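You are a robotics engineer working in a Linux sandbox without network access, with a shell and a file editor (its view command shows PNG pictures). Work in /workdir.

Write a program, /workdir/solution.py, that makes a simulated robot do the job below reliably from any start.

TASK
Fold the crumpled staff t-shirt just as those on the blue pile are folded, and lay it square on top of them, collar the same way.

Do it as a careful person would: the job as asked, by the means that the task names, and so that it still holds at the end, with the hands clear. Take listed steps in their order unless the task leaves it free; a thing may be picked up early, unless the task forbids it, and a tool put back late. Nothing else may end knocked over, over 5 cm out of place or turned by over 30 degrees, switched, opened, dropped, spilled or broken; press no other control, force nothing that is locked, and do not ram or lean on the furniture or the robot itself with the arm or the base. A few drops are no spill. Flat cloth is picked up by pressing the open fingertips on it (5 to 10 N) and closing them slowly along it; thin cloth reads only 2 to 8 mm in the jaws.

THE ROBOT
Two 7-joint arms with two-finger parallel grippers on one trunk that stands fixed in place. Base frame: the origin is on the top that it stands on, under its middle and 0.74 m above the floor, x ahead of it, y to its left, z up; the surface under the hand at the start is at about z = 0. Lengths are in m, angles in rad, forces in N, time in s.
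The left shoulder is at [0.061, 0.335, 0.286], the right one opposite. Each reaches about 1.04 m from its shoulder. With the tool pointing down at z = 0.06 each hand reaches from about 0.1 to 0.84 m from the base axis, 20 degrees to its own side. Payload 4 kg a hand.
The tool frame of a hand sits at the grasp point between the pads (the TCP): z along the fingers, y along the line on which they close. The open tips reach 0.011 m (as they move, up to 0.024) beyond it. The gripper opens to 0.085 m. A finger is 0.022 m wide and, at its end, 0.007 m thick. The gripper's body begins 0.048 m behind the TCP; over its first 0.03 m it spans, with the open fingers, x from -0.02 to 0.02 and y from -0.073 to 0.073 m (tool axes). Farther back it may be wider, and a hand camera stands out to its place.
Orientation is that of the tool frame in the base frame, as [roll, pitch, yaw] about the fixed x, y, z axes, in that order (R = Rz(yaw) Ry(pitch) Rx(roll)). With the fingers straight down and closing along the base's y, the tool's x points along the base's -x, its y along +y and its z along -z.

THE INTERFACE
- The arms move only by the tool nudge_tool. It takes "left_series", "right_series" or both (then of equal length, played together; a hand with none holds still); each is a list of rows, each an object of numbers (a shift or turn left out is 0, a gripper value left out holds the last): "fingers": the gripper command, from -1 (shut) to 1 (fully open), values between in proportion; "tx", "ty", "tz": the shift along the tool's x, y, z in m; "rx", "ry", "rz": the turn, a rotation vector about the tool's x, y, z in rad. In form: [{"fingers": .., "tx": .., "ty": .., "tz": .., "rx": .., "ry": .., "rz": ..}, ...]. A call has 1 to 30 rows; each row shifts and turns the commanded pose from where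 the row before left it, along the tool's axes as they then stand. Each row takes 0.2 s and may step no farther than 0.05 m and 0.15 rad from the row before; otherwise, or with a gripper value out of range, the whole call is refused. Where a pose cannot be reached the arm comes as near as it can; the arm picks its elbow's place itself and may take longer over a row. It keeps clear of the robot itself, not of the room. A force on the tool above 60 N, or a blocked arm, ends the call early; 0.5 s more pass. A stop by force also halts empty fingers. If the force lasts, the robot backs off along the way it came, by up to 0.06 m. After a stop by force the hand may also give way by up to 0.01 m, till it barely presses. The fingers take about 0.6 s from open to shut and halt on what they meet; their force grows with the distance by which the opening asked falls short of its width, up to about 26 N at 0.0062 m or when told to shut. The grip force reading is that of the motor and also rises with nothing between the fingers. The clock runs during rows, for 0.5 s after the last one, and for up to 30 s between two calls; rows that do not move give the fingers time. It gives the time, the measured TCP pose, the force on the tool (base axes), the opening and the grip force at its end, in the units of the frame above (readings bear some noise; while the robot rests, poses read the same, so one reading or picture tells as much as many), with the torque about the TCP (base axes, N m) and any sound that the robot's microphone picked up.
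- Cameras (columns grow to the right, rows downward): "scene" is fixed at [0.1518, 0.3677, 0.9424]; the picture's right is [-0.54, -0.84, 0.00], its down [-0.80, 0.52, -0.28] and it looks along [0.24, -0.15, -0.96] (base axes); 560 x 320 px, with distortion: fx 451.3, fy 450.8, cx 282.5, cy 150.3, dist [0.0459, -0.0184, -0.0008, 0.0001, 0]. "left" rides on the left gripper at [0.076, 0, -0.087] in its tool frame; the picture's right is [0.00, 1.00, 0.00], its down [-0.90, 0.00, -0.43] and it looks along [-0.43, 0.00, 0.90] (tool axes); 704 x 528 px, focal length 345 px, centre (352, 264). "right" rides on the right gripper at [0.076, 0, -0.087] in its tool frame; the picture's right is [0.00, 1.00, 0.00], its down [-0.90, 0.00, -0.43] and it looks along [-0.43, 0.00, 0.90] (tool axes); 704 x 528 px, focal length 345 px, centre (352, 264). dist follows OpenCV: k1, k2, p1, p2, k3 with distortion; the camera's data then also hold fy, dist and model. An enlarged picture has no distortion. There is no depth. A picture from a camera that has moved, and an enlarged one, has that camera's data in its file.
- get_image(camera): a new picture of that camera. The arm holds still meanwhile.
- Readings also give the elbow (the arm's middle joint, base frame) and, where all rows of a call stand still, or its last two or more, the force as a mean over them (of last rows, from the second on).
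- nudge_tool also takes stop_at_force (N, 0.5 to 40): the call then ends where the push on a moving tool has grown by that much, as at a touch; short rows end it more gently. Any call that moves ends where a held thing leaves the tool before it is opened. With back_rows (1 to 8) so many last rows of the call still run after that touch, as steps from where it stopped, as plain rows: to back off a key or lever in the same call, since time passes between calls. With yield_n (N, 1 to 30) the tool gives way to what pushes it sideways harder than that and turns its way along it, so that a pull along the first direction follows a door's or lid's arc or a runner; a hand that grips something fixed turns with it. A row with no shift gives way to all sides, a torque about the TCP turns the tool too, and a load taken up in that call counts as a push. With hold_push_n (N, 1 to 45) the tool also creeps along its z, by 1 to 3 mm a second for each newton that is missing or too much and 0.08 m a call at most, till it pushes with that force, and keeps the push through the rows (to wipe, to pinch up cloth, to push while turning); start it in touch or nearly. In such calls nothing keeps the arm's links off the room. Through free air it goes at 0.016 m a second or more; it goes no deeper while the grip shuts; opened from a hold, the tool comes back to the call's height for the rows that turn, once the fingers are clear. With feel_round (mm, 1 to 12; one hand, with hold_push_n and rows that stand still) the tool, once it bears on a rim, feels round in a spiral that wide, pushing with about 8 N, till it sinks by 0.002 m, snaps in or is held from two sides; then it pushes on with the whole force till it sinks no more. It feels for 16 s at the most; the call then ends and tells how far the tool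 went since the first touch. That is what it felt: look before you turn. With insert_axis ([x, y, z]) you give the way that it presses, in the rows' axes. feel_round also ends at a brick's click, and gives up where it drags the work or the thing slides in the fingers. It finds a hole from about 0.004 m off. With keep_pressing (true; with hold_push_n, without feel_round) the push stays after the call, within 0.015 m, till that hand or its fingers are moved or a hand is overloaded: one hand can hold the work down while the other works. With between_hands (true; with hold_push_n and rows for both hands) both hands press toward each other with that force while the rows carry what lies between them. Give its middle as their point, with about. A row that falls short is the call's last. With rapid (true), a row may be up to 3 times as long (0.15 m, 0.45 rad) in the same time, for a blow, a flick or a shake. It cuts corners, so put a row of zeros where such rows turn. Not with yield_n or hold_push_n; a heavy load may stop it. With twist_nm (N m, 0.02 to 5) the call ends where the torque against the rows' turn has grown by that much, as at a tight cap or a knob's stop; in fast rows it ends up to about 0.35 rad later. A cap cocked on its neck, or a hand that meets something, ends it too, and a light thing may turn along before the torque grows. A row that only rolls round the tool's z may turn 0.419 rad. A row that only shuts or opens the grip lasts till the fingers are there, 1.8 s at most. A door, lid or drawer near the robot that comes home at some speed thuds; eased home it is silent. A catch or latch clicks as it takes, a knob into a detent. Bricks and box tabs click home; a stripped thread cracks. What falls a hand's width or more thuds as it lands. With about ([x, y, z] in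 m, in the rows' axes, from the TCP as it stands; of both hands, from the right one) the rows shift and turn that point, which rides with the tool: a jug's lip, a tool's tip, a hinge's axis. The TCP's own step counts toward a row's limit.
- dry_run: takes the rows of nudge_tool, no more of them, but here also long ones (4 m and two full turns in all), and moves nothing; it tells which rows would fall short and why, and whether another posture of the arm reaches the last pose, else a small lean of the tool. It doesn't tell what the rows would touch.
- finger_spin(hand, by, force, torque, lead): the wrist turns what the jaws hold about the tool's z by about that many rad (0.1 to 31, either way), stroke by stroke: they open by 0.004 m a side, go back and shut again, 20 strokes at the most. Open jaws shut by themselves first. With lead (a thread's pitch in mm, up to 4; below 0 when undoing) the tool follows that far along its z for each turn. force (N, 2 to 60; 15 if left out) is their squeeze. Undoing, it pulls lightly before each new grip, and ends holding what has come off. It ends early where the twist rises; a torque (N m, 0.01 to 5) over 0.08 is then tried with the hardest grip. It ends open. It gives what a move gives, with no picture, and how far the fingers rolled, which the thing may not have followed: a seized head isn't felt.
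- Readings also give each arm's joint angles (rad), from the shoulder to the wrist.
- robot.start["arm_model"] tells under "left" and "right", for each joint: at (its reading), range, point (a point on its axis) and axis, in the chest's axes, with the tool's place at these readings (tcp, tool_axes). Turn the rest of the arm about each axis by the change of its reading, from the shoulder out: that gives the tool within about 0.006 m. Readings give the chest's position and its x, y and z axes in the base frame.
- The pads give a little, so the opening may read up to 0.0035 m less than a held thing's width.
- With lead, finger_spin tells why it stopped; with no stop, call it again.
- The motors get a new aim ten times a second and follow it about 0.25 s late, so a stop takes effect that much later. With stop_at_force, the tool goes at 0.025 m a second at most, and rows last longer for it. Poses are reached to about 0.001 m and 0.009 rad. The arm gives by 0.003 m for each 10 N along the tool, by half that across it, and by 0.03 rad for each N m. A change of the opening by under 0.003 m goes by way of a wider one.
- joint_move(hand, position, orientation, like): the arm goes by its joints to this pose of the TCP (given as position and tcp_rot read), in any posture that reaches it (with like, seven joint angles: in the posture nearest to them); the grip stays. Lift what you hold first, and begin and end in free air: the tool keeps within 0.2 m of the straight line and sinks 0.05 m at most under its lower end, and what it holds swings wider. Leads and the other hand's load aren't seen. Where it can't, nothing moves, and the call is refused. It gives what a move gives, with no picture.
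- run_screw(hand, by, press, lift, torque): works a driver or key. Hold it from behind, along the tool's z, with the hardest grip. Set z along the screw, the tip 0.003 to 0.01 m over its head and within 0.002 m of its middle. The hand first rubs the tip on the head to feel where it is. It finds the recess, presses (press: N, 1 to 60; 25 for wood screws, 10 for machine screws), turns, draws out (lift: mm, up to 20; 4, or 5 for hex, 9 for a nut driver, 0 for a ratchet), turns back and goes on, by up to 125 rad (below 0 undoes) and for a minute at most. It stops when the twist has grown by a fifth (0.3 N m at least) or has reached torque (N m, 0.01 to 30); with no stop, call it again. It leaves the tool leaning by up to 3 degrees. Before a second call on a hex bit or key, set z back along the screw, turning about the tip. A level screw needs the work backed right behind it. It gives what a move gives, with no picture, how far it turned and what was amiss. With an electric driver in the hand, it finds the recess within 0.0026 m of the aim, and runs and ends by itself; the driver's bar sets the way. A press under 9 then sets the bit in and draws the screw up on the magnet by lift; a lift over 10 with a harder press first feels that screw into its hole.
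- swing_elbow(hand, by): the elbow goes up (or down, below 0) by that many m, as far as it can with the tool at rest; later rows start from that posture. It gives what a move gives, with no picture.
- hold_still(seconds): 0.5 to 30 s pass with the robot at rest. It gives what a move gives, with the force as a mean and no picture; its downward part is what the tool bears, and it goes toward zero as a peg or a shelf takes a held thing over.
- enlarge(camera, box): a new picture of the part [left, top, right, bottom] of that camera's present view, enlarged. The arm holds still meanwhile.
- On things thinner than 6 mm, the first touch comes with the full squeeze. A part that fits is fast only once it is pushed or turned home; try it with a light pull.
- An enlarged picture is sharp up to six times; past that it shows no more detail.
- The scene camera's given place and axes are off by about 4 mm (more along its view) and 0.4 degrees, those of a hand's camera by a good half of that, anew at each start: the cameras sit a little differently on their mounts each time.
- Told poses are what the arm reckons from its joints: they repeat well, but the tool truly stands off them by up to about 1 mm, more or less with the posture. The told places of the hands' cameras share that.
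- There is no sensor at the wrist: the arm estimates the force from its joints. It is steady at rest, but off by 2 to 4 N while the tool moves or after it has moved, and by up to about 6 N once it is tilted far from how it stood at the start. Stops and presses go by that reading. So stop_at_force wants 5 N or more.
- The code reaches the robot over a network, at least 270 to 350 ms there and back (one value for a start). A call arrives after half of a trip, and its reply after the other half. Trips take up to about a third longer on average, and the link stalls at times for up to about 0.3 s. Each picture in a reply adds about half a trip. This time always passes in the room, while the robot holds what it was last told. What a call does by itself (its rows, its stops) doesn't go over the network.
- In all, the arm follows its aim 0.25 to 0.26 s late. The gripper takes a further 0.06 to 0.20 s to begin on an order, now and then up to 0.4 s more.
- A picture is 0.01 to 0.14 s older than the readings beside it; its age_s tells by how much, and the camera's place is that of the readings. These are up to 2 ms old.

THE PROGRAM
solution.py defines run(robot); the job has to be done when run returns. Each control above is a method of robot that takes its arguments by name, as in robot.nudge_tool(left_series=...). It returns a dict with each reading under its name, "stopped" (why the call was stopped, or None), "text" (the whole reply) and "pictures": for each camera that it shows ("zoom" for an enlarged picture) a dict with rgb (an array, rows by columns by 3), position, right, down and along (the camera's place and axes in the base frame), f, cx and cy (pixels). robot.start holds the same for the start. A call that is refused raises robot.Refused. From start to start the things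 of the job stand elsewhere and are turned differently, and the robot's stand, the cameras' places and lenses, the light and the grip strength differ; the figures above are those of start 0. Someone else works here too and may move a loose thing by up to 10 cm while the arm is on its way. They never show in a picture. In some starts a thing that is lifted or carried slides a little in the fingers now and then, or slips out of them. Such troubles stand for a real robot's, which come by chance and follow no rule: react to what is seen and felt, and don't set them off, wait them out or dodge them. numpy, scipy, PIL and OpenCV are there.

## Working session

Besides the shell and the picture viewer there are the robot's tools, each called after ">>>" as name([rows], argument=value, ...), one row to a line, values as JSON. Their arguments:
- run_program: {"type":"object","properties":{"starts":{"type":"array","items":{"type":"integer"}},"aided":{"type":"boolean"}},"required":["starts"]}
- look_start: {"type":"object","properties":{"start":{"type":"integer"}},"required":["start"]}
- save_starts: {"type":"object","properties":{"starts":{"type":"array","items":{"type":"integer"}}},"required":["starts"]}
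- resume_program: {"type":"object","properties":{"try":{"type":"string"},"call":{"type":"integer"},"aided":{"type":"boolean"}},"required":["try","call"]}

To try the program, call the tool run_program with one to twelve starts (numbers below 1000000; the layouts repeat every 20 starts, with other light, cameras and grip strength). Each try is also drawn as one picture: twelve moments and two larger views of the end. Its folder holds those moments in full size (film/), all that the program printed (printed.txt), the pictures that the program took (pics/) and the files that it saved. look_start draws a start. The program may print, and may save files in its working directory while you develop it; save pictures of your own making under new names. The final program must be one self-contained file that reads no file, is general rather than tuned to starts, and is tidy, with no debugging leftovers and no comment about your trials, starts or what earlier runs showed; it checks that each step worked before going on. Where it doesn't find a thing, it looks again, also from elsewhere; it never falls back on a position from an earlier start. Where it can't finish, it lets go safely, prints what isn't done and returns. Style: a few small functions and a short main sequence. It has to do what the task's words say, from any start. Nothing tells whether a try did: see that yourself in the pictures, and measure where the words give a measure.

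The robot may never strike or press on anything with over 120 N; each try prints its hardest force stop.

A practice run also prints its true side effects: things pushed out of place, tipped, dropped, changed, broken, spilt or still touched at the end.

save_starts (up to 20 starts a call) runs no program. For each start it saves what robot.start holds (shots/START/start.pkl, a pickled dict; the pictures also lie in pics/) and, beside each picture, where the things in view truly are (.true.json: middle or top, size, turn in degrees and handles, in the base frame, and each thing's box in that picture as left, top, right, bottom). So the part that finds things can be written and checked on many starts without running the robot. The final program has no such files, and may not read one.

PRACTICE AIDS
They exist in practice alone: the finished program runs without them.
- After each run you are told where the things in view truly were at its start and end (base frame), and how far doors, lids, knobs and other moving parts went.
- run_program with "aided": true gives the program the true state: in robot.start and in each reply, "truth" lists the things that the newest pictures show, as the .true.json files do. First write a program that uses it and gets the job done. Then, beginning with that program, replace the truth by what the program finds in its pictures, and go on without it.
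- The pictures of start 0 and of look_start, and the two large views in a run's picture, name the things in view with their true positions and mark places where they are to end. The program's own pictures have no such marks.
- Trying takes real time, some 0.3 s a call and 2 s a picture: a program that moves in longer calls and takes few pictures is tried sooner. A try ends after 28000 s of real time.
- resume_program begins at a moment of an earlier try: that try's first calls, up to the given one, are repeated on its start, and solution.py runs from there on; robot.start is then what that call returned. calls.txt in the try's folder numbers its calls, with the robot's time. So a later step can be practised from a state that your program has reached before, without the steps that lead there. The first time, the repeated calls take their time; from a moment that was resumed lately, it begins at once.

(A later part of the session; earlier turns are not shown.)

```bash
cd /workdir/dev; cat devtail.py; cat mk.sh; cat mkvars.py; cat mock.py; cat t4.py; cat ld.py; cat viz.py; ls ../runs | tail -30; uptime
```

```text
# ---- development only ----
import pickle, time, sys
T0 = time.time(); LOG = open('log.txt', 'w')
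np.set_printoptions(precision=4, suppress=True, legacy='1.25')
def log(*a): print(*[round(float(x), 4) if isinstance(x, (float, np.floating)) else x for x in a], file=LOG, flush=True)
def callers():
    f, out = sys._getframe(2), []
    while f: out.append(f.f_code.co_name); f = f.f_back
    return out
_note, _picture, _run, COUNT = Arms.note, Arms.picture, run, {}
def note(s, r, hands):
    _note(s, r, hands); c = [n for n in callers() if n not in ('play', 'move', 'carry', 'persist', 'run', '<dictcomp>')][:2]
    log(f"  [{'/'.join(c)}] real {time.time() - T0:.0f} t {r['t']}", *[f"| {h[0]} {r[h + '_position']} F {r[h + '_force']} o {r[h + '_opening']} q {np.round(r[h + '_joint angles'], 1).tolist()}" for h in hands], r.get('stopped') or '')
def picture(s, hand='left'):
    c = callers(); r = s.robot.get_image(camera=hand); pic = r['pictures'][hand]
    step = next((n for n in c if n in TAGS), 'again'); tag = ('h' if 'pinch' in c else 'v') + TAGS.get(step, 'p')
    COUNT[tag] = COUNT.get(tag, -1) + 1; tag += 'abcdefghijklmnop'[COUNT[tag]] if COUNT[tag] else ''
    pickle.dump(dict(pic=pic, truth=r.get('truth')), open(f'p_{tag}_{hand}.pkl', 'wb')); log('  pic', tag)
    for t in r.get('truth') or []:
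        if 'neck' in t: log('    truth', {k: t[k] for k in ('own_corners', 'neck', 'top_z', 'lies_open')})
    return pic
TAGS = dict(survey_pile='s', bring_round='0', turn_over='1', fold_sides='2', fold_onto_pile='3', square_up='4')
Arms.note, Arms.picture = note, picture
def run(robot):
    key = min(STARTS, key=lambda k: np.linalg.norm(np.array(STARTS[k]) - np.r_[robot.start['left_position'], robot.start['right_position']]))
    V = VARS[list(STARTS).index(key) % len(VARS)]; log(V); K.update(V)
    _run(robot)
cd /workdir/dev; cat final.py devtail.py vars.py > ../solution.py
import pickle,sys
S={}
for s in map(int,sys.argv[1].split(',')):
    st=pickle.load(open(f'/workdir/shots/{s}/start.pkl','rb')); S[s]=list(st['left_position'])+list(st['right_position'])
open('vars.py','w').write(f'STARTS = {S}\nVARS = {sys.argv[2]}\n')
"""Kinematic stand-in for the robot: checks rows, reach and clearances."""
import sys, pickle, numpy as np, os, copy
sys.path.insert(0, '/workdir/dev')
from scipy.spatial.transform import Rotation as Rot
import kin
def seg(a, b, n=8): return a + np.linspace(0, 1, n)[:, None] * (b - a)
def spheres(h, q):
    P, R, pts, _ = kin.fk(h, q)
    out = [(seg(pts[0] * [1, 1, 0], pts[1], 6), .05, 'base'), (seg(pts[1], pts[3]), .052, 'upper'), (seg(pts[3], pts[5]), .045, 'fore'),
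           (seg(pts[5], P - R[:, 2] * .09), .042, 'wrist'), ((P + R @ [.076, 0, -.087])[None], .025, 'cam'), ((P + R @ [.06, 0, -.16])[None], .035, 'vis'),
           ((P + R @ [-.045, 0, -.11])[None], .022, 'plug'), (seg(P - R[:, 2] * .06, P - R[:, 2] * .03, 2), .02, 'finger')]
    return out
BOXES = dict(mast=((-.08, -.04, 0), (.05, .04, .35)), pole=((-.02, -.02, 0), (.02, .02, 1.5)), bottle=((.19, -.095, 0), (.24, -.045, .12)), rack=((.18, -.3, 0), (.25, -.14, .12)),
             envelopes=((-.02, -.17, 0), (.12, -.06, .25)), shelf=((-1, .7, .42), (-.03, .95, .46)), pile=((0.01, .655, 0), (.38, .945, .04)), tray=((.275, -.36, 0), (.455, -.005, .025)))
UP = float(os.environ.get("UP", 0.07))
SRC = os.environ.get('SRC', '013_start2')
class Refused(Exception): pass
class Mock:
    Refused = Refused; fake = True
    def __init__(s, start=0):
        s.start = pickle.load(open(f'/workdir/shots/{start}/start.pkl', 'rb'))
        s.q = {h: np.array(s.start[h + '_joint angles']) for h in ('left', 'right')}
        s.g = dict(left=1., right=1.); s.t = 0; s.calls = 0; s.verbose = False
    def reply(s, text=''):
        r = dict(stopped=None, text=text, t=round(s.t, 1), pictures={})
        for h in s.q:
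            P, R, pts, _ = kin.fk(h, s.q[h])
            r[h + '_position'] = P.round(4).tolist(); r[h + '_tcp_rot'] = Rot.from_matrix(R).as_euler('xyz').round(4).tolist()
            r[h + '_force'] = [0, 0, 0]; r[h + '_opening'] = max(0.004, (s.g[h] + 1) * 0.0425); r[h + '_grip_force'] = 0
            r[h + '_joint angles'] = s.q[h].round(2).tolist(); r[h + '_elbow'] = pts[3].round(3).tolist()
        return r
    def check(s, warn):
        S = {h: spheres(h, s.q[h]) for h in s.q}
        for h in S:
            for p, r, name in S[h]:
                for k, d in (('wallx', .645 - p[:, 0].max() - r), ('wally', .945 - p[:, 1].max() - r), ('table', p[:, 2].min() - r if name not in ('base', 'finger') else 1)):
                    if d < 0.01: warn[f'{h} {name} {k}'] = min(warn.get(f'{h} {name} {k}', 1), round(d, 3))
        for h in S:
            for p, r, name in S[h]:
                for k, (lo, hi) in BOXES.items():
                    d = np.linalg.norm(np.maximum(0, np.maximum(np.array(lo) - p, p - np.array(hi))), axis=1).min() - r
                    if d < 0.01 and name != 'base': warn[f'{h} {name} {k}'] = min(warn.get(f'{h} {name} {k}', 1), round(d, 3))
            own = {n: (p, r) for p, r, n in S[h]}
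            for a in ('wrist', 'cam', 'vis', 'finger'):
                for b in ('base', 'upper'):
                    d = np.linalg.norm(own[a][0][:, None] - own[b][0][None], axis=2).min() - own[a][1] - own[b][1]
                    if d < 0.02: warn[f'{h} {a}-{b}'] = min(warn.get(f'{h} {a}-{b}', 1), round(d, 3))
            lim = np.array(kin.M[h]['range'])[:, 1]
            for j in range(7):
                if abs(s.q[h][j]) > lim[j] - 0.06: warn[f'{h} j{j + 1}'] = round(s.q[h][j], 2)
            if s.q[h][3] < 0.3: warn[f'{h} straight'] = round(s.q[h][3], 2)
        for p, r, n in S['left']:
            for p2, r2, n2 in S['right']:
                d = np.linalg.norm(p[:, None] - p2[None], axis=2).min() - r - r2
                if d < 0.02: warn[f'L{n}-R{n2}'] = min(warn.get(f'L{n}-R{n2}', 1), round(d, 3))
    def solve(s, h, p, R):
        q = s.q[h].copy(); lim = np.array(kin.M[h]['range'])
        m = 0.3; push = np.clip(lim[:, 0] + m - q, 0, None) - np.clip(q - lim[:, 1] + m, 0, None)
        P, Q, pts, axs = kin.fk(h, q); J = np.vstack([np.cross(axs, P - pts).T, axs.T]); n = np.linalg.svd(J)[2][-1]
        up = np.r_[np.cross(axs[:3], pts[3] - pts[:3])[:, 2], np.zeros(4)]
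        q = q + n * np.clip(n @ (0.3 * push + UP * up), -.1, .1)
        return kin.ik(h, p, R, q)
    def nudge_tool(s, left_series=None, right_series=None, rapid=False, **kw):
        ser = {h: v for h, v in (('left', left_series), ('right', right_series)) if v}
        n = len(next(iter(ser.values()))); assert all(len(v) == n for v in ser.values()) and 1 <= n <= 30, n
        pose = {h: kin.fk(h, s.q[h])[:2] for h in ser}; warn = {}; s.calls += 1
        for i in range(n):
            for h in ser:
                row = ser[h][i]; p, R = pose[h]
                t = np.array([row.get(k, 0) for k in ('tx', 'ty', 'tz')]); w = np.array([row.get(k, 0) for k in ('rx', 'ry', 'rz')])
                k = 3 if rapid else 1
                if np.linalg.norm(t) > .05 * k or (np.linalg.norm(w) > .15 * k and not (np.linalg.norm(w[:2]) < 1e-6 and abs(w[2]) < .419)): raise Refused(f'row too long {h} {i} {t} {w}')
                if 'fingers' in row: assert -1 <= row['fingers'] <= 1; s.g[h] = row['fingers']
                pose[h] = p, R = p + R @ t, R @ Rot.from_rotvec(w).as_matrix()
                s.q[h], e = s.solve(h, p, R)
                if e > .003: warn[f'{h} SHORT'] = max(warn.get(f'{h} SHORT', 0), round(e, 3))
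            s.check(warn)
        s.t += n * .2 + .85
        if warn: print('   WARN call', s.calls, {k: float(v) for k, v in warn.items()})
        return s.reply()
    def joint_move(s, hand, position, orientation, like=None):
        R = Rot.from_euler('xyz', orientation).as_matrix(); best = None; ref = np.array(like if like is not None else s.q[hand])
        for k in range(20):
            q, e = kin.ik(hand, np.array(position), R, ref + (k > 0) * np.random.randn(7) * .7)
            if e < .002 and (best is None or np.abs(q - ref).sum() < np.abs(best - ref).sum()): best = q
        if best is None: raise Refused('joint_move')
        s.q[hand] = best; s.t += 3; s.calls += 1
        return s.reply()
    def hold_still(s, seconds): s.t += seconds; s.calls += 1; return s.reply()
    def swing_elbow(s, hand, by):
        s.calls += 1; s.t += 2; p, R, pts, _ = kin.fk(hand, s.q[hand]); z0 = pts[3, 2]
        for _ in range(60):
            P, Q, pts, axs = kin.fk(hand, s.q[hand]); n = np.linalg.svd(np.vstack([np.cross(axs, P - pts).T, axs.T]))[2][-1]
            slope = n @ np.r_[np.cross(axs[:3], pts[3] - pts[:3])[:, 2], np.zeros(4)]
            if abs(slope) < 0.003 or abs(pts[3, 2] - z0) > abs(by): break
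            s.q[hand], _ = kin.ik(hand, p, R, s.q[hand] + n * 0.05 * np.sign(slope * by))
        return s.reply()
    def get_image(s, camera):
        import glob, cv2
        from viz import load, project
        f, names = sys._getframe(), []
        while f: names.append(f.f_code.co_name); f = f.f_back
        get = lambda tag: load(glob.glob(f'/workdir/runs/{SRC}/p_{tag}_*.pkl')[0])
        P, R = kin.fk(camera, s.q[camera])[:2]
        if 'survey_pile' in names and P[1] < 0.6 or 'bring_round' in names: pic = get('v0')
        elif 'turn_over' in names: pic = get('v1')
        elif 'fold_sides' in names: pic = get('v2')
        elif 'fold_onto_pile' in names: pic = get('v3')
        elif 'square_up' in names: s.n4 = getattr(s, 'n4', 0) + 1; pic = get('v4' if s.n4 < 3 else 'v5')
        else:
            pic = get('pile'); new = dict(pic, position=pic['position'] + [P[0] - .19, 0, 0]); Q = np.array([[0, .6, .039], [.4, .6, .039], [.4, 1, .039], [0, 1, .039]])
            new['rgb'] = cv2.warpPerspective(pic['rgb'], cv2.getPerspectiveTransform(*[project(p, Q).astype(np.float32) for p in (pic, new)]), (704, 528)); pic = new
        r = s.reply(); r['pictures'] = {camera: pic}; s.t += .5; s.calls += 1; return r
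if __name__ == '__main__':
    os.makedirs('/tmp/mock', exist_ok=True); os.chdir('/tmp/mock')
    import warnings; warnings.simplefilter('ignore')
    src = open('/workdir/solution.py').read()
    for st in sys.argv[1:]:
        print('=== start', st); ns = {}; exec(src, ns); m = Mock(int(st)); ns['run'](m); print('sim time', round(m.t))
from viz import *
import glob,sys,re
run=sys.argv[1]; tags=sys.argv[2].split(','); rows=[]
res=float(sys.argv[4]) if len(sys.argv)>4 else 0.002
for d in sorted(glob.glob(f'/workdir/runs/{run}_start*'),key=lambda d:int(re.findall(r'start(\d+)',d)[0])):
  s=re.findall(r'start(\d+)',d)[0]
  if len(sys.argv)>3 and sys.argv[3]!='all' and s not in sys.argv[3].split(','): continue
  if not glob.glob(f'{d}/p_{tags[0].rstrip("*")}_*.pkl'): continue
  ims=[]; H=int(0.47/res)
  for t in tags:
    pile=t[1]=='4'; z,xr,yr=(.05,(-.04,0.43),(.58,.98)) if pile else (.01,(0.19,0.66),(-.05,.72))
    f=sorted(glob.glob(f'{d}/p_{t}_*.pkl'),key=lambda n:n.split('/p_')[1].split('_')[0])
    if f:
      im=ortho(load(f[-1]),z=z,xr=xr,yr=yr,res=res,grid=not pile); b=im[...,0][im[...,0]>im[...,2]*1.5]; im=np.clip(im*(170/np.median(b)),0,255).astype(np.uint8); t=f[-1].split('/p_')[1].split('_')[0]
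      if pile: cv2.rectangle(im,(int((yr[1]-.943)/res),int((xr[1]-.372)/res)),(int((yr[1]-.659)/res),int((xr[1]-.012)/res)),(0,255,255),1)
    else: im=np.zeros((H,int((yr[1]-yr[0])/res),3),np.uint8)
    im=cv2.copyMakeBorder(im,0,max(0,H-im.shape[0]),0,0,0)[:H]; cv2.putText(im,s+' '+t,(25,30),0,.5,(255,0,255),2); ims.append(im)
  rows.append(np.hstack(ims))
cv2.imwrite('o.png',sheet(rows,int(sys.argv[5]) if len(sys.argv)>5 else 1,1))
import os, re, glob, sys
from viz import load, ortho, sheet
_cwd=os.getcwd(); os.makedirs('/tmp/mock',exist_ok=True); os.chdir('/tmp/mock')
exec(open('/workdir/solution.py').read()); os.chdir(_cwd)
def pics(run,tag):
    fs=glob.glob(f'/workdir/runs/{run}_start*/p_{tag}_*.pkl'); fs.sort(key=lambda d:int(re.findall(r'start(\d+)',d)[0]))
    return [(run+'-'+re.findall(r'start(\d+)',f)[0],load(f),os.path.dirname(f)) for f in fs]
import numpy as np, cv2, pickle, json, sys
def load(path):
    if path.endswith('.pkl'):
        d = pickle.load(open(path, 'rb')); return d['pic']
    p = json.load(open(path[:-4] + '.json'))
    p = {k: (np.array(v) if isinstance(v, list) else v) for k, v in p.items()}
    p['rgb'] = cv2.imread(path)[..., ::-1].copy()
    return p
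def project(pic, P):
    d = np.asarray(P, float) - pic['position']
    z = d @ pic['along']; x = d @ pic['right'] / z; y = d @ pic['down'] / z
    if 'dist' in pic:
        k1, k2, p1, p2, k3 = pic['dist']; r = x * x + y * y; s = 1 + k1 * r + k2 * r * r + k3 * r ** 3
        x, y = x * s + 2 * p1 * x * y + p2 * (r + 2 * x * x), y * s + p1 * (r + 2 * y * y) + 2 * p2 * x * y
    u = pic['f'] * x + pic['cx']; v = pic.get('fy', pic['f']) * y + pic['cy']
    return np.stack([np.where(z > 0, u, -1), np.where(z > 0, v, -1)], -1)
def ortho(pic, z=0.0, xr=(-0.1, 0.7), yr=(-0.5, 1.1), res=0.001, grid=True):
    xs = np.arange(xr[1], xr[0], -res); ys = np.arange(yr[1], yr[0], -res)
    X, Y = np.meshgrid(xs, ys, indexing='ij')
    uv = project(pic, np.stack([X, Y, np.full_like(X, z)], -1)).astype(np.float32)
    im = cv2.remap(pic['rgb'], uv[..., 0] - .5, uv[..., 1] - .5, cv2.INTER_CUBIC)[..., ::-1].copy()
    if grid: draw_grid(im, xr, yr, res)
    return im
def draw_grid(im, xr, yr, res):
    ov = im.copy()
    for x in np.arange(np.ceil(xr[0] * 10), xr[1] * 10 + .01) / 10:
        r = int(round((xr[1] - x) / res)); cv2.line(ov, (0, r), (im.shape[1], r), (0, 255, 255), 1); cv2.putText(im, f'{x:.1f}', (2, r - 2), 0, .45, (0, 0, 255), 1); cv2.putText(ov, f'{x:.1f}', (2, r - 2), 0, .45, (0, 0, 255), 1)
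    for y in np.arange(np.ceil(yr[0] * 10), yr[1] * 10 + .01) / 10:
        c = int(round((yr[1] - y) / res)); cv2.line(ov, (c, 0), (c, im.shape[0]), (0, 255, 255), 1); cv2.putText(im, f'{y:.1f}', (c + 2, 12), 0, .45, (0, 0, 255), 1); cv2.putText(ov, f'{y:.1f}', (c + 2, 12), 0, .45, (0, 0, 255), 1)
    cv2.addWeighted(ov, .3, im, .7, 0, im)
def sheet(ims, cols, scale=1.0):
    ims = [cv2.resize(m, None, fx=scale, fy=scale, interpolation=cv2.INTER_AREA) for m in ims]
    h = max(m.shape[0] for m in ims); w = max(m.shape[1] for m in ims)
    ims = [cv2.copyMakeBorder(m, 0, h - m.shape[0], 0, w - m.shape[1], cv2.BORDER_CONSTANT) for m in ims]
    while len(ims) % cols: ims.append(np.zeros_like(ims[0]))
    return np.vstack([np.hstack(ims[i:i + cols]) for i in range(0, len(ims), cols)])
013_start4
013_start5
013_start6
013_start7
013_start8
013_start9
014_start1
014_start10
014_start11
014_start12
014_start2
014_start3
014_start4
014_start5
014_start6
014_start7
014_start8
014_start9
016_start21
016_start22
016_start23
016_start24
016_start25
016_start26
016_start27
016_start28
016_start29
016_start30
016_start31
016_start32
 03:59:34 up  7:57,  0 users,  load average: 0.11, 0.10, 0.03
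```

```bash
cd /workdir/dev; sed -n 380,432p final.py; cat ../runs/016_start25/log.txt | cut -c1-330
```

```text
    return [(at_height(centre + [0, -0.057], 0.39), tool(90, 12)), (at_height(centre + [0.1, -0.057], 0.39), tool(90, 12))]


def middle_of_ink(picture, points, z):
    ink = ink_map(picture, points, z)
    if ink.sum() < 50:
        raise Setback('no printed shirt is in view')
    return np.tensordot(ink, points, 2) / ink.sum()


def spot_pile(picture):
    """Roughly where the pile is: it is the blue thing that shows the most print."""
    found = outlines(picture, 0.04)
    if len(found) < 2:
        raise Setback('the pile is not in view')
    boxes = [(outline.min(0) + outline.max(0)) / 2 for outline in found]
    return max(boxes, key=lambda centre: ink_map(picture, square(centre, 0, 0.1), 0.04).sum())


def measure_pile(picture, other, centre):
    """Height, edges and print of the pile, from two pictures taken over it."""
    points = square(centre, 0, 0.14)
    low, high = (middle_of_ink(picture, points, z) - middle_of_ink(other, points, z) for z in (0.02, 0.06))
    top = 0.02 + 0.04 * (low @ (low - high)) / ((low - high) @ (low - high))
    outline = min(outlines(picture, top), key=lambda line: distance(line.mean(0), centre))
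    middle, size, heading = cv2.minAreaRect(outline.astype(np.float32))
    heading += 90 * (size[1] > size[0])
    local = (outline - middle) @ turned(heading)
    end = max(size) / 2 - 0.01
    if np.ptp(local[local[:, 0] > end, 1]) > np.ptp(local[local[:, 0] < -end, 1]):
        heading += 180
    heading = nearest_turn(heading, 0, 360)
    log('pile', top, middle, size, heading)
    if not (0.01 < top < 0.15 and area(outline) > 0.85 * size[0] * size[1]):
        raise Setback('the pile is not clearly in view')
    logo = middle_of_ink(picture, points, top)
    pattern = ink_map(picture, square(logo, heading, 0.1), top)
    return Pile(middle - way(heading) * max(size) / 2, heading, max(size), min(size), top, logo, pattern)


def find_pile_again(picture, pile):
    logo, heading, match = find_logo(picture, pile.top, pile.pattern, pile.logo, 0.24)
    log('again', logo, heading, match)
    if match < 0.8:
        raise Setback('the pile is not in view')
    return pile._replace(origin=logo + turned(heading - pile.heading) @ (pile.origin - pile.logo), heading=heading, logo=logo)


def pile_views(pile):
    return views_over(on_pile(pile, pile.length / 2, 0))


def survey_pile(arms):
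{'slack': 0.005}
  [__init__/<module>] real 0 t 0.0 | l [0.4349, 0.6475, 0.3103] F [0.0, 0.0, 0.0] o 0.0853 q [-0.5, 0.4, 0.3, 1.3, -0.1, 1.4, -2.3] | r [0.3728, 0.048, 0.353] F [0.0, 0.0, 0.0] o 0.0853 q [0.9, 0.4, 0.1, 1.2, -0.0, 1.6, 2.3] 
  [repose/survey_pile] real 8 t 7.3 | r [0.4599, -0.0798, 0.3002] F [0.7, 1.7, 0.3] o 0.0853 q [0.6, 0.4, 0.1, 1.4, -0.0, 1.4, 0.1] 
  [repose/survey_pile] real 20 t 15.7 | l [0.4806, 0.4401, 0.4402] F [1.0, 1.8, -1.6] o 0.0853 q [-0.3, 0.3, -0.1, 1.1, 0.0, 1.7, 0.3] 
  [look/survey_pile] real 23 t 16.9 | l [0.4794, 0.4393, 0.4402] F [1.1, 1.1, -1.1] o 0.0853 q [-0.3, 0.3, -0.1, 1.1, 0.0, 1.7, 0.2] 
  pic vs
spot [0.21   0.7829]
  [look/survey_pile] real 34 t 21.9 | l [0.3103, 0.7258, 0.3884] F [1.5, 2.3, -0.2] o 0.0853 q [-0.7, 0.2, 0.4, 1.3, 0.0, 1.4, -0.6] 
  pic vsb
  [look/survey_pile] real 40 t 24.9 | l [0.2106, 0.7266, 0.3905] F [2.0, 1.6, 1.0] o 0.0853 q [-0.8, 0.1, 0.4, 1.5, 0.0, 1.3, -0.4] 
  pic vsc
pile 0.0308 (0.1960635483264923, 0.7989748120307922) (0.35447192192077637, 0.2861611545085907) 1.2991
  [repose/bring_round] real 49 t 29.6 | l [0.4804, 0.4401, 0.4404] F [0.0, -0.3, -0.8] o 0.0853 q [-0.3, 0.3, -0.0, 1.1, -0.0, 1.7, 0.3] 
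  [look/bring_round] real 55 t 30.9 | l [0.4796, 0.4403, 0.4399] F [-0.4, -1.2, 0.5] o 0.0853 q [-0.3, 0.3, -0.0, 1.1, -0.0, 1.7, 0.3] 
  pic v0
neck 0.5813 [0.5837 0.505 ] [0.4433 0.5765]
  [pinch/bring_round] real 64 t 34.0 | l [0.5809, 0.4501, 0.1326] F [0.8, -0.4, -1.2] o 0.0432 q [-0.5, 0.5, -0.3, 2.0, -0.3, 0.1, 0.6] 
  pic h0
moved 3441 0.075
  [pinch/bring_round] real 114 t 36.6 | l [0.5794, 0.4521, 0.0314] F [0.3, 0.1, 0.4] o 0.0432 q [-0.6, 0.8, -0.3, 2.1, -0.2, -0.2, 0.7] 
  [pinch/bring_round] real 451 t 44.3 | l [0.5866, 0.4533, 0.0271] F [-2.6, 1.1, 6.4] o 0.0047 q [-0.6, 0.8, -0.3, 2.0, -0.2, -0.2, 0.7] 
  [bring_round/<module>] real 632 t 48.4 | l [0.55, 0.0289, 0.0307] F [0.0, 0.6, 1.1] o 0.0045 q [0.5, 0.8, 0.0, 1.6, -0.1, 0.6, 0.5] 
  [bring_round/<module>] real 678 t 49.7 | l [0.55, 0.0292, 0.0304] F [-1.0, 1.1, -1.1] o 0.0345 q [0.5, 0.8, 0.0, 1.6, -0.1, 0.6, 0.5] 
  [look/turn_over] real 708 t 54.0 | l [0.4821, 0.3194, 0.459] F [0.8, 0.5, -1.5] o 0.0848 q [0.2, 0.2, 0.3, 1.1, -0.1, 1.8, 0.1] 
  pic v1
neck 0.6651 [0.5904 0.052 ] [0.5994 0.1964]
  [pinch/turn_over] real 716 t 57.0 | l [0.5399, 0.3453, 0.1317] F [0.7, -0.1, 0.5] o 0.0428 q [0.2, 0.6, 0.4, 1.7, -0.2, 0.8, -0.1] | r [0.5505, 0.017, 0.1311] F [0.3, 1.3, 0.6] o 0.0425 q [0.9, 0.8, 0.4, 1.2, -0.2, 1.1, -1.1] 
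  pic h1
moved 3669 0.042
  [pinch/turn_over] real 760 t 60.2 | l [0.5395, 0.3448, 0.0322] F [2.2, 0.3, 0.4] o 0.0428 q [0.2, 0.7, 0.3, 1.8, -0.3, 0.6, -0.0] | r [0.5499, 0.0162, 0.0315] F [0.1, 0.6, 0.3] o 0.0425 q [0.8, 0.9, 0.3, 1.3, -0.2, 0.8, -1.0] 
  [pinch/turn_over] real 1044 t 67.8 | l [0.5419, 0.3444, 0.0272] F [1.1, 0.4, 6.7] o 0.0047 q [0.2, 0.8, 0.3, 1.8, -0.3, 0.6, -0.0] | r [0.553, 0.0189, 0.0265] F [0.4, 4.1, 7.0] o 0.0047 q [0.8, 1.0, 0.3, 1.3, -0.2, 0.8, -1.0] 
  [turn_over/<module>] real 1267 t 73.4 | l [0.3623, 0.591, 0.6967] F [2.0, -0.2, -0.7] o 0.0045 q [-0.1, -0.0, 0.6, 0.7, 0.0, 1.8, -0.0] | r [0.5825, 0.3521, 0.7086] F [5.6, 1.5, 1.8] o 0.0027 q [1.1, 0.7, 0.2, 0.6, 0.5, 0.4, -0.6] 
  [turn_over/<module>] real 1530 t 80.8 | l [0.2604, 0.1587, 0.0365] F [2.0, 2.1, 2.9] o 0.0045 q [1.3, 0.8, 0.2, 2.1, 0.4, 0.9, -2.8] | r [0.5714, 0.0671, 0.0483] F [1.6, 0.9, 2.6] o 0.0025 q [0.2, 1.1, -0.1, 1.8, 1.2, -0.9, -0.2] 
  [turn_over/<module>] real 1612 t 84.0 | l [0.2525, 0.1309, 0.1377] F [1.4, -1.3, -1.3] o 0.0385 q [0.8, 0.2, -0.2, 2.3, 0.3, 0.7, -2.0] | r [0.563, 0.0383, 0.1491] F [3.5, 0.0, 2.4] o 0.0385 q [0.4, 0.6, -0.0, 1.8, 1.8, -0.4, -1.4] 
  [look/fold_sides] real 1617 t 87.6 | l [0.4798, 0.3213, 0.4589] F [1.8, 1.2, -1.4] o 0.0853 q [0.2, 0.2, 0.2, 1.1, -0.1, 1.8, 0.0] | r [0.4597, -0.0794, 0.3005] F [0.4, 0.4, 0.6] o 0.0385 q [1.2, 0.5, 1.0, 1.4, 2.7, -1.5, -2.7] 
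  pic v2
logo (array([0.4509, 0.2371]), -113.0, 0.93699515)
tips [0.3756 0.055 ] [(array([0.3624, 0.05  ]), 71.55097520697153)]
s3 [0.3624 0.05  ] [0.3091 0.1118] 75.4908 [0.3972 0.4922]
  [repose/fold_sides] real 1640 t 103.0 | r [0.4605, -0.08, 0.2999] F [0.6, 1.1, 0.5] o 0.0385 q [0.6, 0.4, 0.1, 1.4, -0.0, 1.4, 0.1] 
  [pinch/fold_sides] real 1646 t 106.5 | l [0.3989, 0.4922, 0.1299] F [1.0, 1.2, -1.2] o 0.0428 q [-0.1, 0.4, 0.4, 2.0, -0.3, 0.8, -0.5] | r [0.3073, 0.1115, 0.1315] F [1.0, 0.0, 0.8] o 0.0425 q [1.0, 0.6, -0.1, 1.5, 0.1, 1.0, 0.2] 
  pic h2
moved 3707 0.0901
  [pinch/fold_sides] real 1679 t 109.5 | l [0.397, 0.4931, 0.0307] F [0.7, 0.1, -0.4] o 0.0428 q [-0.2, 0.6, 0.3, 2.1, -0.4, 0.5, -0.3] | r [0.3099, 0.1122, 0.0309] F [0.3, 1.7, 0.5] o 0.0425 q [1.0, 0.8, -0.1, 1.6, 0.1, 0.7, 0.2] 
  [pinch/fold_sides] real 2043 t 121.6 | l [0.3986, 0.4936, 0.0271] F [1.8, 0.0, 6.9] o 0.004 q [-0.2, 0.6, 0.3, 2.1, -0.4, 0.4, -0.3] | r [0.3105, 0.1135, 0.0259] F [0.2, 1.6, 7.0] o 0.004 q [1.0, 0.8, -0.1, 1.6, 0.1, 0.7, 0.2] 
  [fold_sides/<module>] real 2183 t 125.5 | l [0.419, 0.6498, 0.5654] F [-1.5, -0.4, -1.2] o 0.004 q [-0.6, 0.2, 0.7, 0.9, -0.7, 1.8, -0.6] | r [0.4183, 0.0222, 0.5663] F [4.0, 2.5, 0.0] o 0.004 q [0.6, -0.0, -0.2, 1.4, 0.1, 1.1, 0.7] 
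  [fold_sides/<module>] real 2337 t 131.1 | l [0.3349, 0.6504, 0.0642] F [-0.8, -1.3, -0.1] o 0.004 q [-0.9, 0.6, 0.3, 2.2, -1.3, 0.6, 0.8] | r [0.3196, 0.0196, 0.0456] F [0.4, 3.9, 1.8] o 0.004 q [1.5, 0.7, 0.3, 2.1, 0.7, 0.3, -0.3] 
  [fold_sides/<module>] real 2386 t 133.6 | l [0.315, 0.6509, 0.0948] F [-1.1, 1.0, -0.9] o 0.026 q [-0.9, 0.5, 0.4, 2.2, -1.2, 0.7, 0.7] | r [0.2996, 0.0209, 0.0745] F [2.4, 0.5, 1.0] o 0.026 q [1.5, 0.6, 0.3, 2.1, 0.7, 0.4, -0.3] 
  [look/<module>] real 2390 t 136.4 | l [0.1962, 0.7426, 0.3905] F [-0.1, 0.0, -0.3] o 0.0853 q [-0.6, 0.2, 0.7, 1.5, -0.1, 1.3, -0.2] | r [0.4603, -0.0793, 0.3017] F [-0.6, 1.0, 0.1] o 0.026 q [0.7, 0.4, 0.3, 1.4, -0.1, 1.4, 0.2] 
  pic vp
again [0.1491 0.8017] 0.0 0.9983
  [look/fold_onto_pile] real 2396 t 140.7 | l [0.4808, 0.3193, 0.4574] F [2.5, 1.6, -0.2] o 0.0853 q [0.1, 0.2, 0.1, 1.1, -0.0, 1.8, -0.0] 
  pic v3
strip 0.3505 0.3182 0.6064 (array([0.4385, 0.2125]), -90.0, 0.9682657)
  [repose/fold_onto_pile] real 2401 t 143.0 | r [0.46, -0.0795, 0.2998] F [0.1, 1.1, -0.1] o 0.026 q [0.6, 0.4, 0.1, 1.4, -0.0, 1.4, 0.1] 
  [repose/fold_onto_pile] real 2404 t 145.6 | l [0.4805, 0.3999, 0.3503] F [-0.8, 1.1, 0.0] o 0.0853 q [-0.2, 0.2, -0.1, 1.6, -0.0, 1.3, 0.2] 
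  [pinch/fold_onto_pile] real 2408 t 148.7 | l [0.5791, 0.3504, 0.1369] F [-1.5, 0.0, 0.7] o 0.0425 q [-0.1, 0.5, -0.1, 2.1, -0.0, 0.1, 0.1] | r [0.3421, 0.3501, 0.1372] F [1.7, 1.9, 0.6] o 0.0428 q [1.2, 1.1, 0.1, 0.5, 0.0, 1.4, -0.7] 
  pic h3
moved 3615 0.1817
  [pinch/fold_onto_pile] real 2423 t 151.0 | l [0.5795, 0.3506, 0.0358] F [-1.6, -0.1, 0.0] o 0.0425 q [-0.1, 0.7, -0.0, 2.1, -0.0, -0.2, 0.1] | r [0.3431, 0.3504, 0.0363] F [0.6, 1.0, 0.3] o 0.0428 q [1.2, 1.2, 0.1, 0.7, 0.0, 1.1, -0.7] 
  [pinch/fold_onto_pile] real 2767 t 159.4 | l [0.586, 0.3505, 0.03] F [-1.8, -2.1, 6.7] o 0.0045 q [-0.1, 0.7, -0.1, 2.1, -0.0, -0.2, 0.1] | r [0.3462, 0.3524, 0.028] F [2.1, 0.1, 7.4] o 0.0047 q [1.2, 1.2, 0.1, 0.6, 0.0, 1.1, -0.7] 
  [fold_onto_pile/<module>] real 2924 t 163.4 | l [0.5818, 0.1009, 0.2182] F [0.0, -1.3, -0.8] o 0.0035 q [0.3, 0.4, -0.1, 1.8, -0.1, 0.4, -0.3] | r [0.3442, 0.1004, 0.2198] F [1.9, 2.2, 0.5] o 0.0032 q [0.9, 0.4, -0.0, 1.7, -0.1, 0.8, -0.6] 
  [fold_onto_pile/<module>] real 3111 t 168.3 | l [0.5796, 0.5492, 0.088] F [-1.2, 2.3, -1.9] o 0.0035 q [-0.9, 0.7, -0.4, 1.9, -0.1, 0.1, 0.7] | r [0.344, 0.5497, 0.086] F [2.7, -0.2, 1.2] o 0.0027 q [1.2, 1.3, -0.0, 0.7, -0.1, 0.3, -0.9] 
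  [fold_onto_pile/<module>] real 3265 t 172.4 | l [0.4017, 0.7087, 0.0858] F [1.2, 0.7, -0.1] o 0.0035 q [-0.9, 0.6, 0.0, 2.0, -0.3, 0.2, 0.4] | r [0.2252, 0.5496, 0.0852] F [3.5, 0.4, 0.7] o 0.0027 q [1.2, 1.2, -0.3, 0.8, 0.0, 0.3, -0.4] 
  [fold_onto_pile/<module>] real 3445 t 178.7 | r [0.4586, -0.0792, 0.3001] F [0.3, 1.3, 0.3] o 0.0853 q [0.4, 0.4, -0.2, 1.4, 0.1, 1.4, -0.0] 
  [fold_onto_pile/<module>] real 3701 t 184.5 | l [0.036, 0.9069, 0.0848] F [4.0, 1.0, 1.5] o 0.004 q [-1.6, 0.7, -0.0, 2.2, -0.3, -0.6, 0.3] 
  [fold_onto_pile/<module>] real 3760 t 187.5 | l [0.1084, 0.7981, 0.2119] F [1.2, 1.1, 1.1] o 0.0853 q [-1.0, 0.3, 0.6, 1.9, -0.3, 0.7, 0.2] 
  [look/square_up] real 3764 t 189.7 | l [0.1961, 0.7421, 0.3899] F [2.0, 0.9, -0.2] o 0.0853 q [-0.7, 0.2, 0.6, 1.5, -0.0, 1.4, -0.3] 
  pic v4
edge -0.0931 0.0061 [0.02] [0.02] 0.02
edge 0.0931 0.0038 [0.023] [0.011] 0.011
top 0.02 0.023 -0.0231 over -0.0025 0.0165 0.0231 0.0105 ridge 5.197 [ 0.016 -0.024] (12.0, 0.9120354)
  [pinch/square_up] real 3772 t 193.2 | l [0.0675, 0.6585, 0.168] F [1.1, 0.4, 0.9] o 0.0425 q [-0.8, 0.2, 0.7, 2.3, 0.2, 0.6, -0.3] 
  pic h4
moved 3587 0.0276
  [pinch/square_up] real 3803 t 195.5 | l [0.0694, 0.6602, 0.0714] F [3.6, 0.4, 9.2] o 0.0432 q [-1.0, 0.5, 0.5, 2.4, 0.0, 0.2, -0.2] 
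  [pinch/square_up] real 4162 t 202.8 | l [0.0691, 0.6593, 0.071] F [3.8, -0.6, 7.0] o 0.0053 q [-1.0, 0.5, 0.5, 2.4, -0.0, 0.2, -0.2] 
  [square_up/<module>] real 4245 t 204.5 | l [0.0577, 0.6546, 0.0806] F [2.0, 1.7, 0.1] o 0.0047 q [-1.0, 0.4, 0.5, 2.4, 0.0, 0.2, -0.2] 
  [square_up/<module>] real 4303 t 206.0 | l [0.0579, 0.6547, 0.1199] F [1.4, 0.0, -1.8] o 0.0253 q [-0.9, 0.3, 0.6, 2.4, 0.1, 0.4, -0.2] 
  [look/square_up] real 4308 t 208.5 | l [0.1952, 0.7418, 0.3904] F [2.8, 0.1, 0.8] o 0.0848 q [-0.7, 0.2, 0.7, 1.5, -0.0, 1.4, -0.3] 
  pic v4b
edge -0.0931 0.0061 [0.011] [0.0166] 0.0166
edge 0.0931 0.0028 [] [] 0.0085
top 0.011 0.0028 -0.021 over -0.0019 0.0135 0.0248 0.0094 ridge 1.5479 [ 0.008 -0.034] (2.0, 0.9663821)
```

```bash
cd /workdir/dev; python3 t4.py 016 'v2,v3,v4,v4*' 22,25,26,31 0.0016 1
```

```text
(no output)
```

View /workdir/dev/o.png

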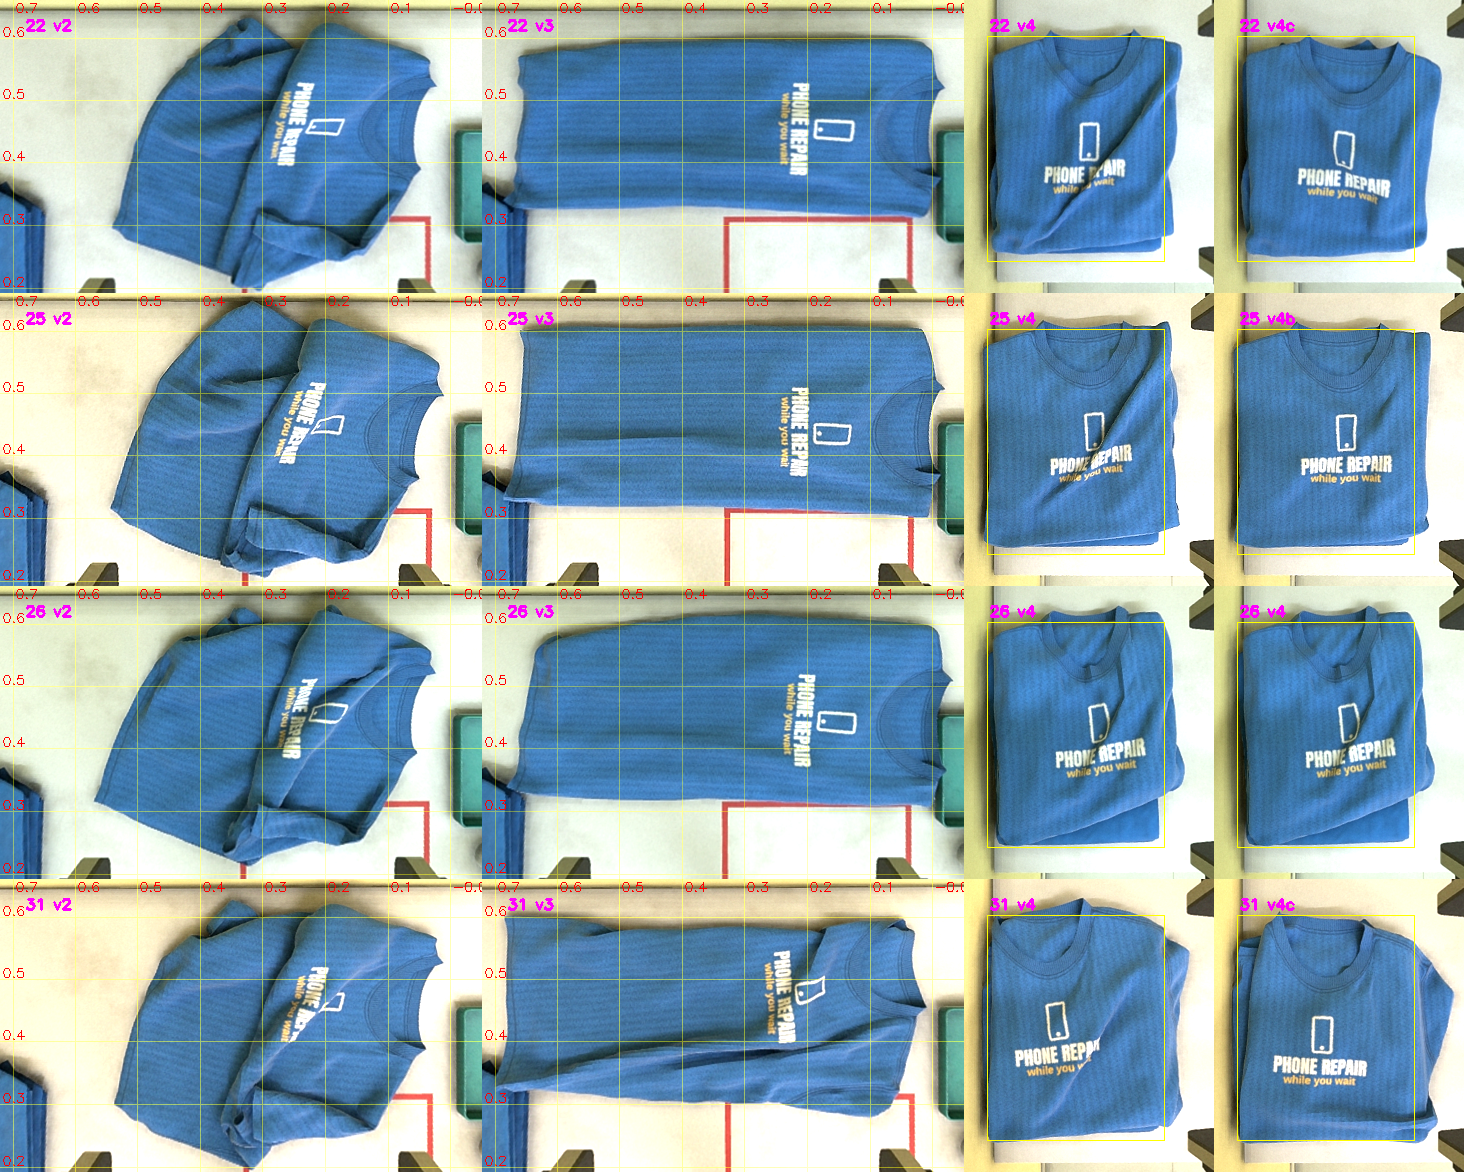

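```bash
cd /workdir/dev; sed -n 332,381p final.py; for s in 22 26; do grep -v '^  \[' ../runs/016_start$s/log.txt | cut -c1-250; done; grep -h 'pinch/' ../runs/016_start*/log.txt | awk '{print $1,$3,$5}' | head -60
```

```text
        if distance(arms.place['right'], PARK[0]) > 0.02:
            routes['right'] = [arms.off('right', [0, 0, 0.06]), PARK]
        arms.move(**routes)
        arms.seen = arms.picture()
        try:
            return find(arms.seen, *args)
        except Setback as setback:
            trouble = setback
    raise trouble


def has_moved(before, now, point, z):
    """Whether the cloth round a point lies otherwise in one picture than in another."""
    points = square(point, 0, 0.06)
    clear = [sample(p, colours(p).max(0) > 0.25, points, z) > 0.99 for p in (before, now)]
    cloth = [sample(p, cloth_mask(p), points, z)[clear[0] & clear[1]] > 0.5 for p in (before, now)]
    log('moved', len(cloth[0]), np.mean(cloth[0] != cloth[1]))
    return len(cloth[0]) > 500 and np.mean(cloth[0] != cloth[1]) > 0.9


def pinch(arms, floor=0.0, **grips):
    """Pinches up the cloth at each hand's (point, pose, way further in); an empty hand tries further in."""
    for further in (0, 0.008, 0.016):
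        down = {hand: at_height(point + further * onward, floor + touch_height(pose) - 0.002) - 0.006 * pose[:, 2]
                for hand, (point, pose, onward) in grips.items()}
        arms.move(**{hand: [(down[hand] + [0, 0, 0.1 if not further else 0.03], grips[hand][1], 0)] for hand in grips})
        hand = next(iter(grips))
        if not further and has_moved(arms.seen, arms.picture(hand), grips[hand][0], floor + 0.01):
            raise Setback('the shirt has moved')
        arms.move(**{hand: [(down[hand], grips[hand][1], 0)] for hand in grips})
        arms.play({hand: [arms.off(hand, 0, fingers) for fingers in (0, 0, 0, -1 / 3, -2 / 3, -1)] for hand in grips}, hold_push_n=7)
        grips = {hand: grips[hand] for hand in grips if not arms.holds(hand)}
        if not grips:
            return
    raise Setback('the fingers caught no cloth')


def let_go(arms):
    """Lowers whatever the hands hold, opens them and lifts them clear."""
    holding = [hand for hand in BOTH if arms.holds(hand)]
    if holding:
        arms.move(**{hand: [arms.off(hand, [0, 0, min(0, 0.11 - arms.place[hand][2])])] for hand in holding})
    arms.move(**{hand: [arms.off(hand, 0, -0.4), arms.off(hand, 0, -0.4), arms.off(hand, [0, 0, max(0, 0.2 - arms.place[hand][2])])] for hand in BOTH})


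# The pile

def views_over(centre):
    return [(at_height(centre + [0, -0.057], 0.39), tool(90, 12)), (at_height(centre + [0.1, -0.057], 0.39), tool(90, 12))]

{'bow': 0.055}
  pic vs
spot [0.2017 0.7859]
  pic vsb
  pic vsc
pile 0.0312 (0.19607073068618774, 0.7954875826835632) (0.3534347712993622, 0.28606048226356506) 1.3751
  pic v0
neck 1.3254 [0.5373 0.4982] [0.3941 0.5667]
  pic h0
moved 3615 0.0866
  pic v1
neck 0.1934 [0.6024 0.0645] [0.607  0.2151]
  pic h1
moved 3663 0.0186
  pic v2
logo (array([0.46  , 0.2488]), -104.0, 0.95164526)
tips [0.3806 0.0484] [(array([0.3883, 0.0473]), 63.63935712519999)]
s3 [0.3883 0.0473] [0.33   0.1049] 77.8368 [0.3805 0.4915]
  pic h2
moved 3713 0.052
  pic vp
again [0.1494 0.7977] 1.5 0.9981
  pic v3
strip 0.3484 0.3272 0.594 (array([0.4548, 0.2124]), -92.0, 0.9739757)
  pic h3
moved 3576 0.1057
  pic v4
edge -0.093 0.004 [0.019] [0.02] 0.02
edge 0.093 0.0055 [0.015 0.025] [0.0099 0.0099] 0.0099
top 0.019 0.015 -0.0082 over -0.0035 0.0125 0.0284 0.0022 ridge 8.7662 [ 0.008 -0.012] (7.5, 0.90053695)
  pic h4
moved 3628 0.024
  pic v4b
edge -0.093 0.0042 [0.014 0.015] [0.02 0.02] 0.02
edge 0.093 0.0035 [] [] 0.0086
top 0.014 0.0035 -0.0085 over -0.0018 0.0128 0.0323 0.002 ridge 3.4441 [ 0.004 -0.016] (0.0, 0.9630523)
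  pic h4b
moved 3625 0.024
  pic v4c
edge -0.093 0.0041 [0.026] [0.0111] 0.0111
edge 0.093 0.0021 [] [] 0.0067
top 0.026 0.0021 -0.0139 over 0.0017 0.0056 0.0425 0.0008 ridge 0.3588 [-0.008 -0.024] (-7.5, 0.94785464)
{'slack': 0.005, 'bow': 0.055, 'zd': 0.05}
  pic vs
spot [0.2054 0.7891]
  pic vsb
  pic vsc
pile 0.0328 (0.1910688877105713, 0.7992093563079834) (0.35431596636772156, 0.28552576899528503) 1.7111
  pic v0
neck 1.2255 [0.5297 0.5352] [0.3798 0.5965]
  pic h0
moved 3628 0.0813
  pic v1
neck 0.5499 [0.6035 0.0688] [0.6066 0.2184]
  pic h1
moved 3640 0.0132
  pic v2
logo (array([0.4517, 0.2402]), -102.0, 0.8946861)
tips [0.3749 0.0498] [(array([0.3906, 0.0531]), 71.21927453072881)]
s3 [0.3906 0.0531] [0.3338 0.1118] 77.1906 [0.3979 0.5164]
  pic h2
moved 3719 0.0503
  pic vp
again [0.1447 0.8016] 1.5 0.998
  pic v3
strip 0.3376 0.3187 0.6125 (array([0.4459, 0.2056]), -93.5, 0.97514415)
  pic h3
moved 3590 0.1735
  pic v4
edge -0.0928 0.0037 [0.059] [0.02] 0.02
edge 0.0928 0.0031 [] [] 0.0072
top 0.059 0.0031 -0.0289 over -0.0018 0.0318 0.0307 -0.0005 ridge 2.3729 [ 0.018 -0.04 ] (8.5, 0.95770234)
  pic h4
moved 3608 0.008
SETBACK square up: the controller broke the call off; the robot may have moved
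[pinch/bring_round] 59 34.0
[pinch/bring_round] 77 36.0
[pinch/bring_round] 380 44.5
[pinch/turn_over] 621 57.6
[pinch/turn_over] 637 59.6
[pinch/turn_over] 1046 69.9
[pinch/unroll_collar] 1647 107.7
[pinch/unroll_collar] 1660 109.8
[pinch/unroll_collar] 1776 114.0
[pinch/fold_sides] 1956 127.1
[pinch/fold_sides] 1982 129.4
[pinch/fold_sides] 2251 137.2
[pinch/fold_onto_pile] 2619 166.0
[pinch/fold_onto_pile] 2633 168.0
[pinch/fold_onto_pile] 2910 176.1
[pinch/square_up] 3888 208.7
[pinch/square_up] 3906 210.8
[pinch/square_up] 4292 220.0
[pinch/square_up] 4452 229.6
[pinch/square_up] 4472 231.6
[pinch/square_up] 4805 239.5
[pinch/bring_round] 68 33.0
[pinch/bring_round] 111 35.1
[pinch/bring_round] 404 42.9
[pinch/turn_over] 611 55.9
[pinch/turn_over] 633 58.1
[pinch/turn_over] 966 66.1
[pinch/fold_sides] 1861 104.8
[pinch/fold_sides] 1897 107.7
[pinch/fold_sides] 2159 115.5
[pinch/fold_onto_pile] 2523 143.7
[pinch/fold_onto_pile] 2552 146.5
[pinch/fold_onto_pile] 2885 155.1
[pinch/square_up] 3791 185.1
[pinch/square_up] 3819 187.2
[pinch/square_up] 4201 194.8
[pinch/square_up] 4355 203.7
[pinch/square_up] 4382 205.8
[pinch/square_up] 4689 213.4
[pinch/bring_round] 61 31.2
[pinch/bring_round] 102 33.2
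[pinch/bring_round] 379 40.8
[pinch/turn_over] 607 53.5
[pinch/turn_over] 623 55.5
[pinch/turn_over] 938 63.1
[pinch/fold_sides] 1547 101.6
[pinch/fold_sides] 1590 104.5
[pinch/fold_sides] 1968 112.7
[pinch/unroll_collar] 2393 135.6
[pinch/unroll_collar] 2398 137.9
[pinch/unroll_collar] 2402 140.5
[pinch/unroll_collar] 2404 142.2
[pinch/unroll_collar] 2406 143.9
[pinch/unroll_collar] 2411 146.5
[pinch/unroll_collar] 2413 148.4
[pinch/unroll_collar] 2415 150.0
[pinch/unroll_collar] 2418 152.2
[pinch/unroll_collar] 2438 165.4
[pinch/unroll_collar] 2442 167.7
[pinch/unroll_collar] 2446 170.3
```

```bash
cd /workdir/runs/016_start25; ls . film pics | head -70; cat printed.txt | head -20; tail -5 calls.txt | cut -c1-300; ls ..| grep -v start | head; cat /workdir/shots/25/pics/000_scene.true.json | head -c 2500
```

```text
.:
calls.txt
film
film.png
log.txt
p_h0_left.pkl
p_h1_left.pkl
p_h2_left.pkl
p_h3_left.pkl
p_h4_left.pkl
p_v0_left.pkl
p_v1_left.pkl
p_v2_left.pkl
p_v3_left.pkl
p_v4_left.pkl
p_v4b_left.pkl
p_vp_left.pkl
p_vs_left.pkl
p_vsb_left.pkl
p_vsc_left.pkl
pics
printed.txt
solution.py

film:
00_0s.png
01_16s.png
02_30s.png
03_50s.png
04_68s.png
05_81s.png
06_103s.png
07_122s.png
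08_141s.png
09_168s.png
10_190s.png
11_209s.png

pics:
000_left.json
000_left.png
000_right.json
000_right.png
000_scene.json
000_scene.png
006_left.json
006_left.png
009_left.json
009_left.png
011_left.json
011_left.png
015_left.json
015_left.png
017_left.json
017_left.png
026_left.json
026_left.png
029_left.json
029_left.png
040_left.json
040_left.png
044_left.json
044_left.png
054_left.json
054_left.png
057_left.json
057_left.png
062_left.json
062_left.png
076_left.json
58 202.8 s nudge_tool
59 204.5 s nudge_tool
60 206.0 s nudge_tool
61 208.5 s nudge_tool
62 208.8 s get_image
{"time_s": 0.0, "things": [{"name": "crumpled staff t-shirt", "centre": [0.285, 0.465, 0.021], "corners": [[0.584, 0.514, 0.002], [0.05, 0.577, 0.008], [0.181, 0.368, 0.015], [0.592, 0.439, 0.007]], "top_z": 0.081, "own_corners": [[0.192, 0.576, 0.002], [0.162, 0.446, 0.001], [0.187, 0.591, 0.025], [0.373, 0.459, 0.027]], "lies_open": 0.27, "neck": [0.504, 0.529, 0.002], "box": [217, 89, 424, 270]}, {"name": "folded staff t-shirt", "centre": [0.195, 0.802, 0.029], "size": [0.286, 0.372, 0.02], "yaw": -89.0, "tilt": 0, "foot_top_z": [0.02, 0.039], "box": [268, -22, 409, 118]}, {"name": "folded staff t-shirt", "centre": [0.201, 0.794, 0.009], "size": [0.286, 0.372, 0.02], "yaw": -91.0, "tilt": 0, "foot_top_z": [-0.004, 0.022], "box": [263, 59, 404, 122]}]}
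```

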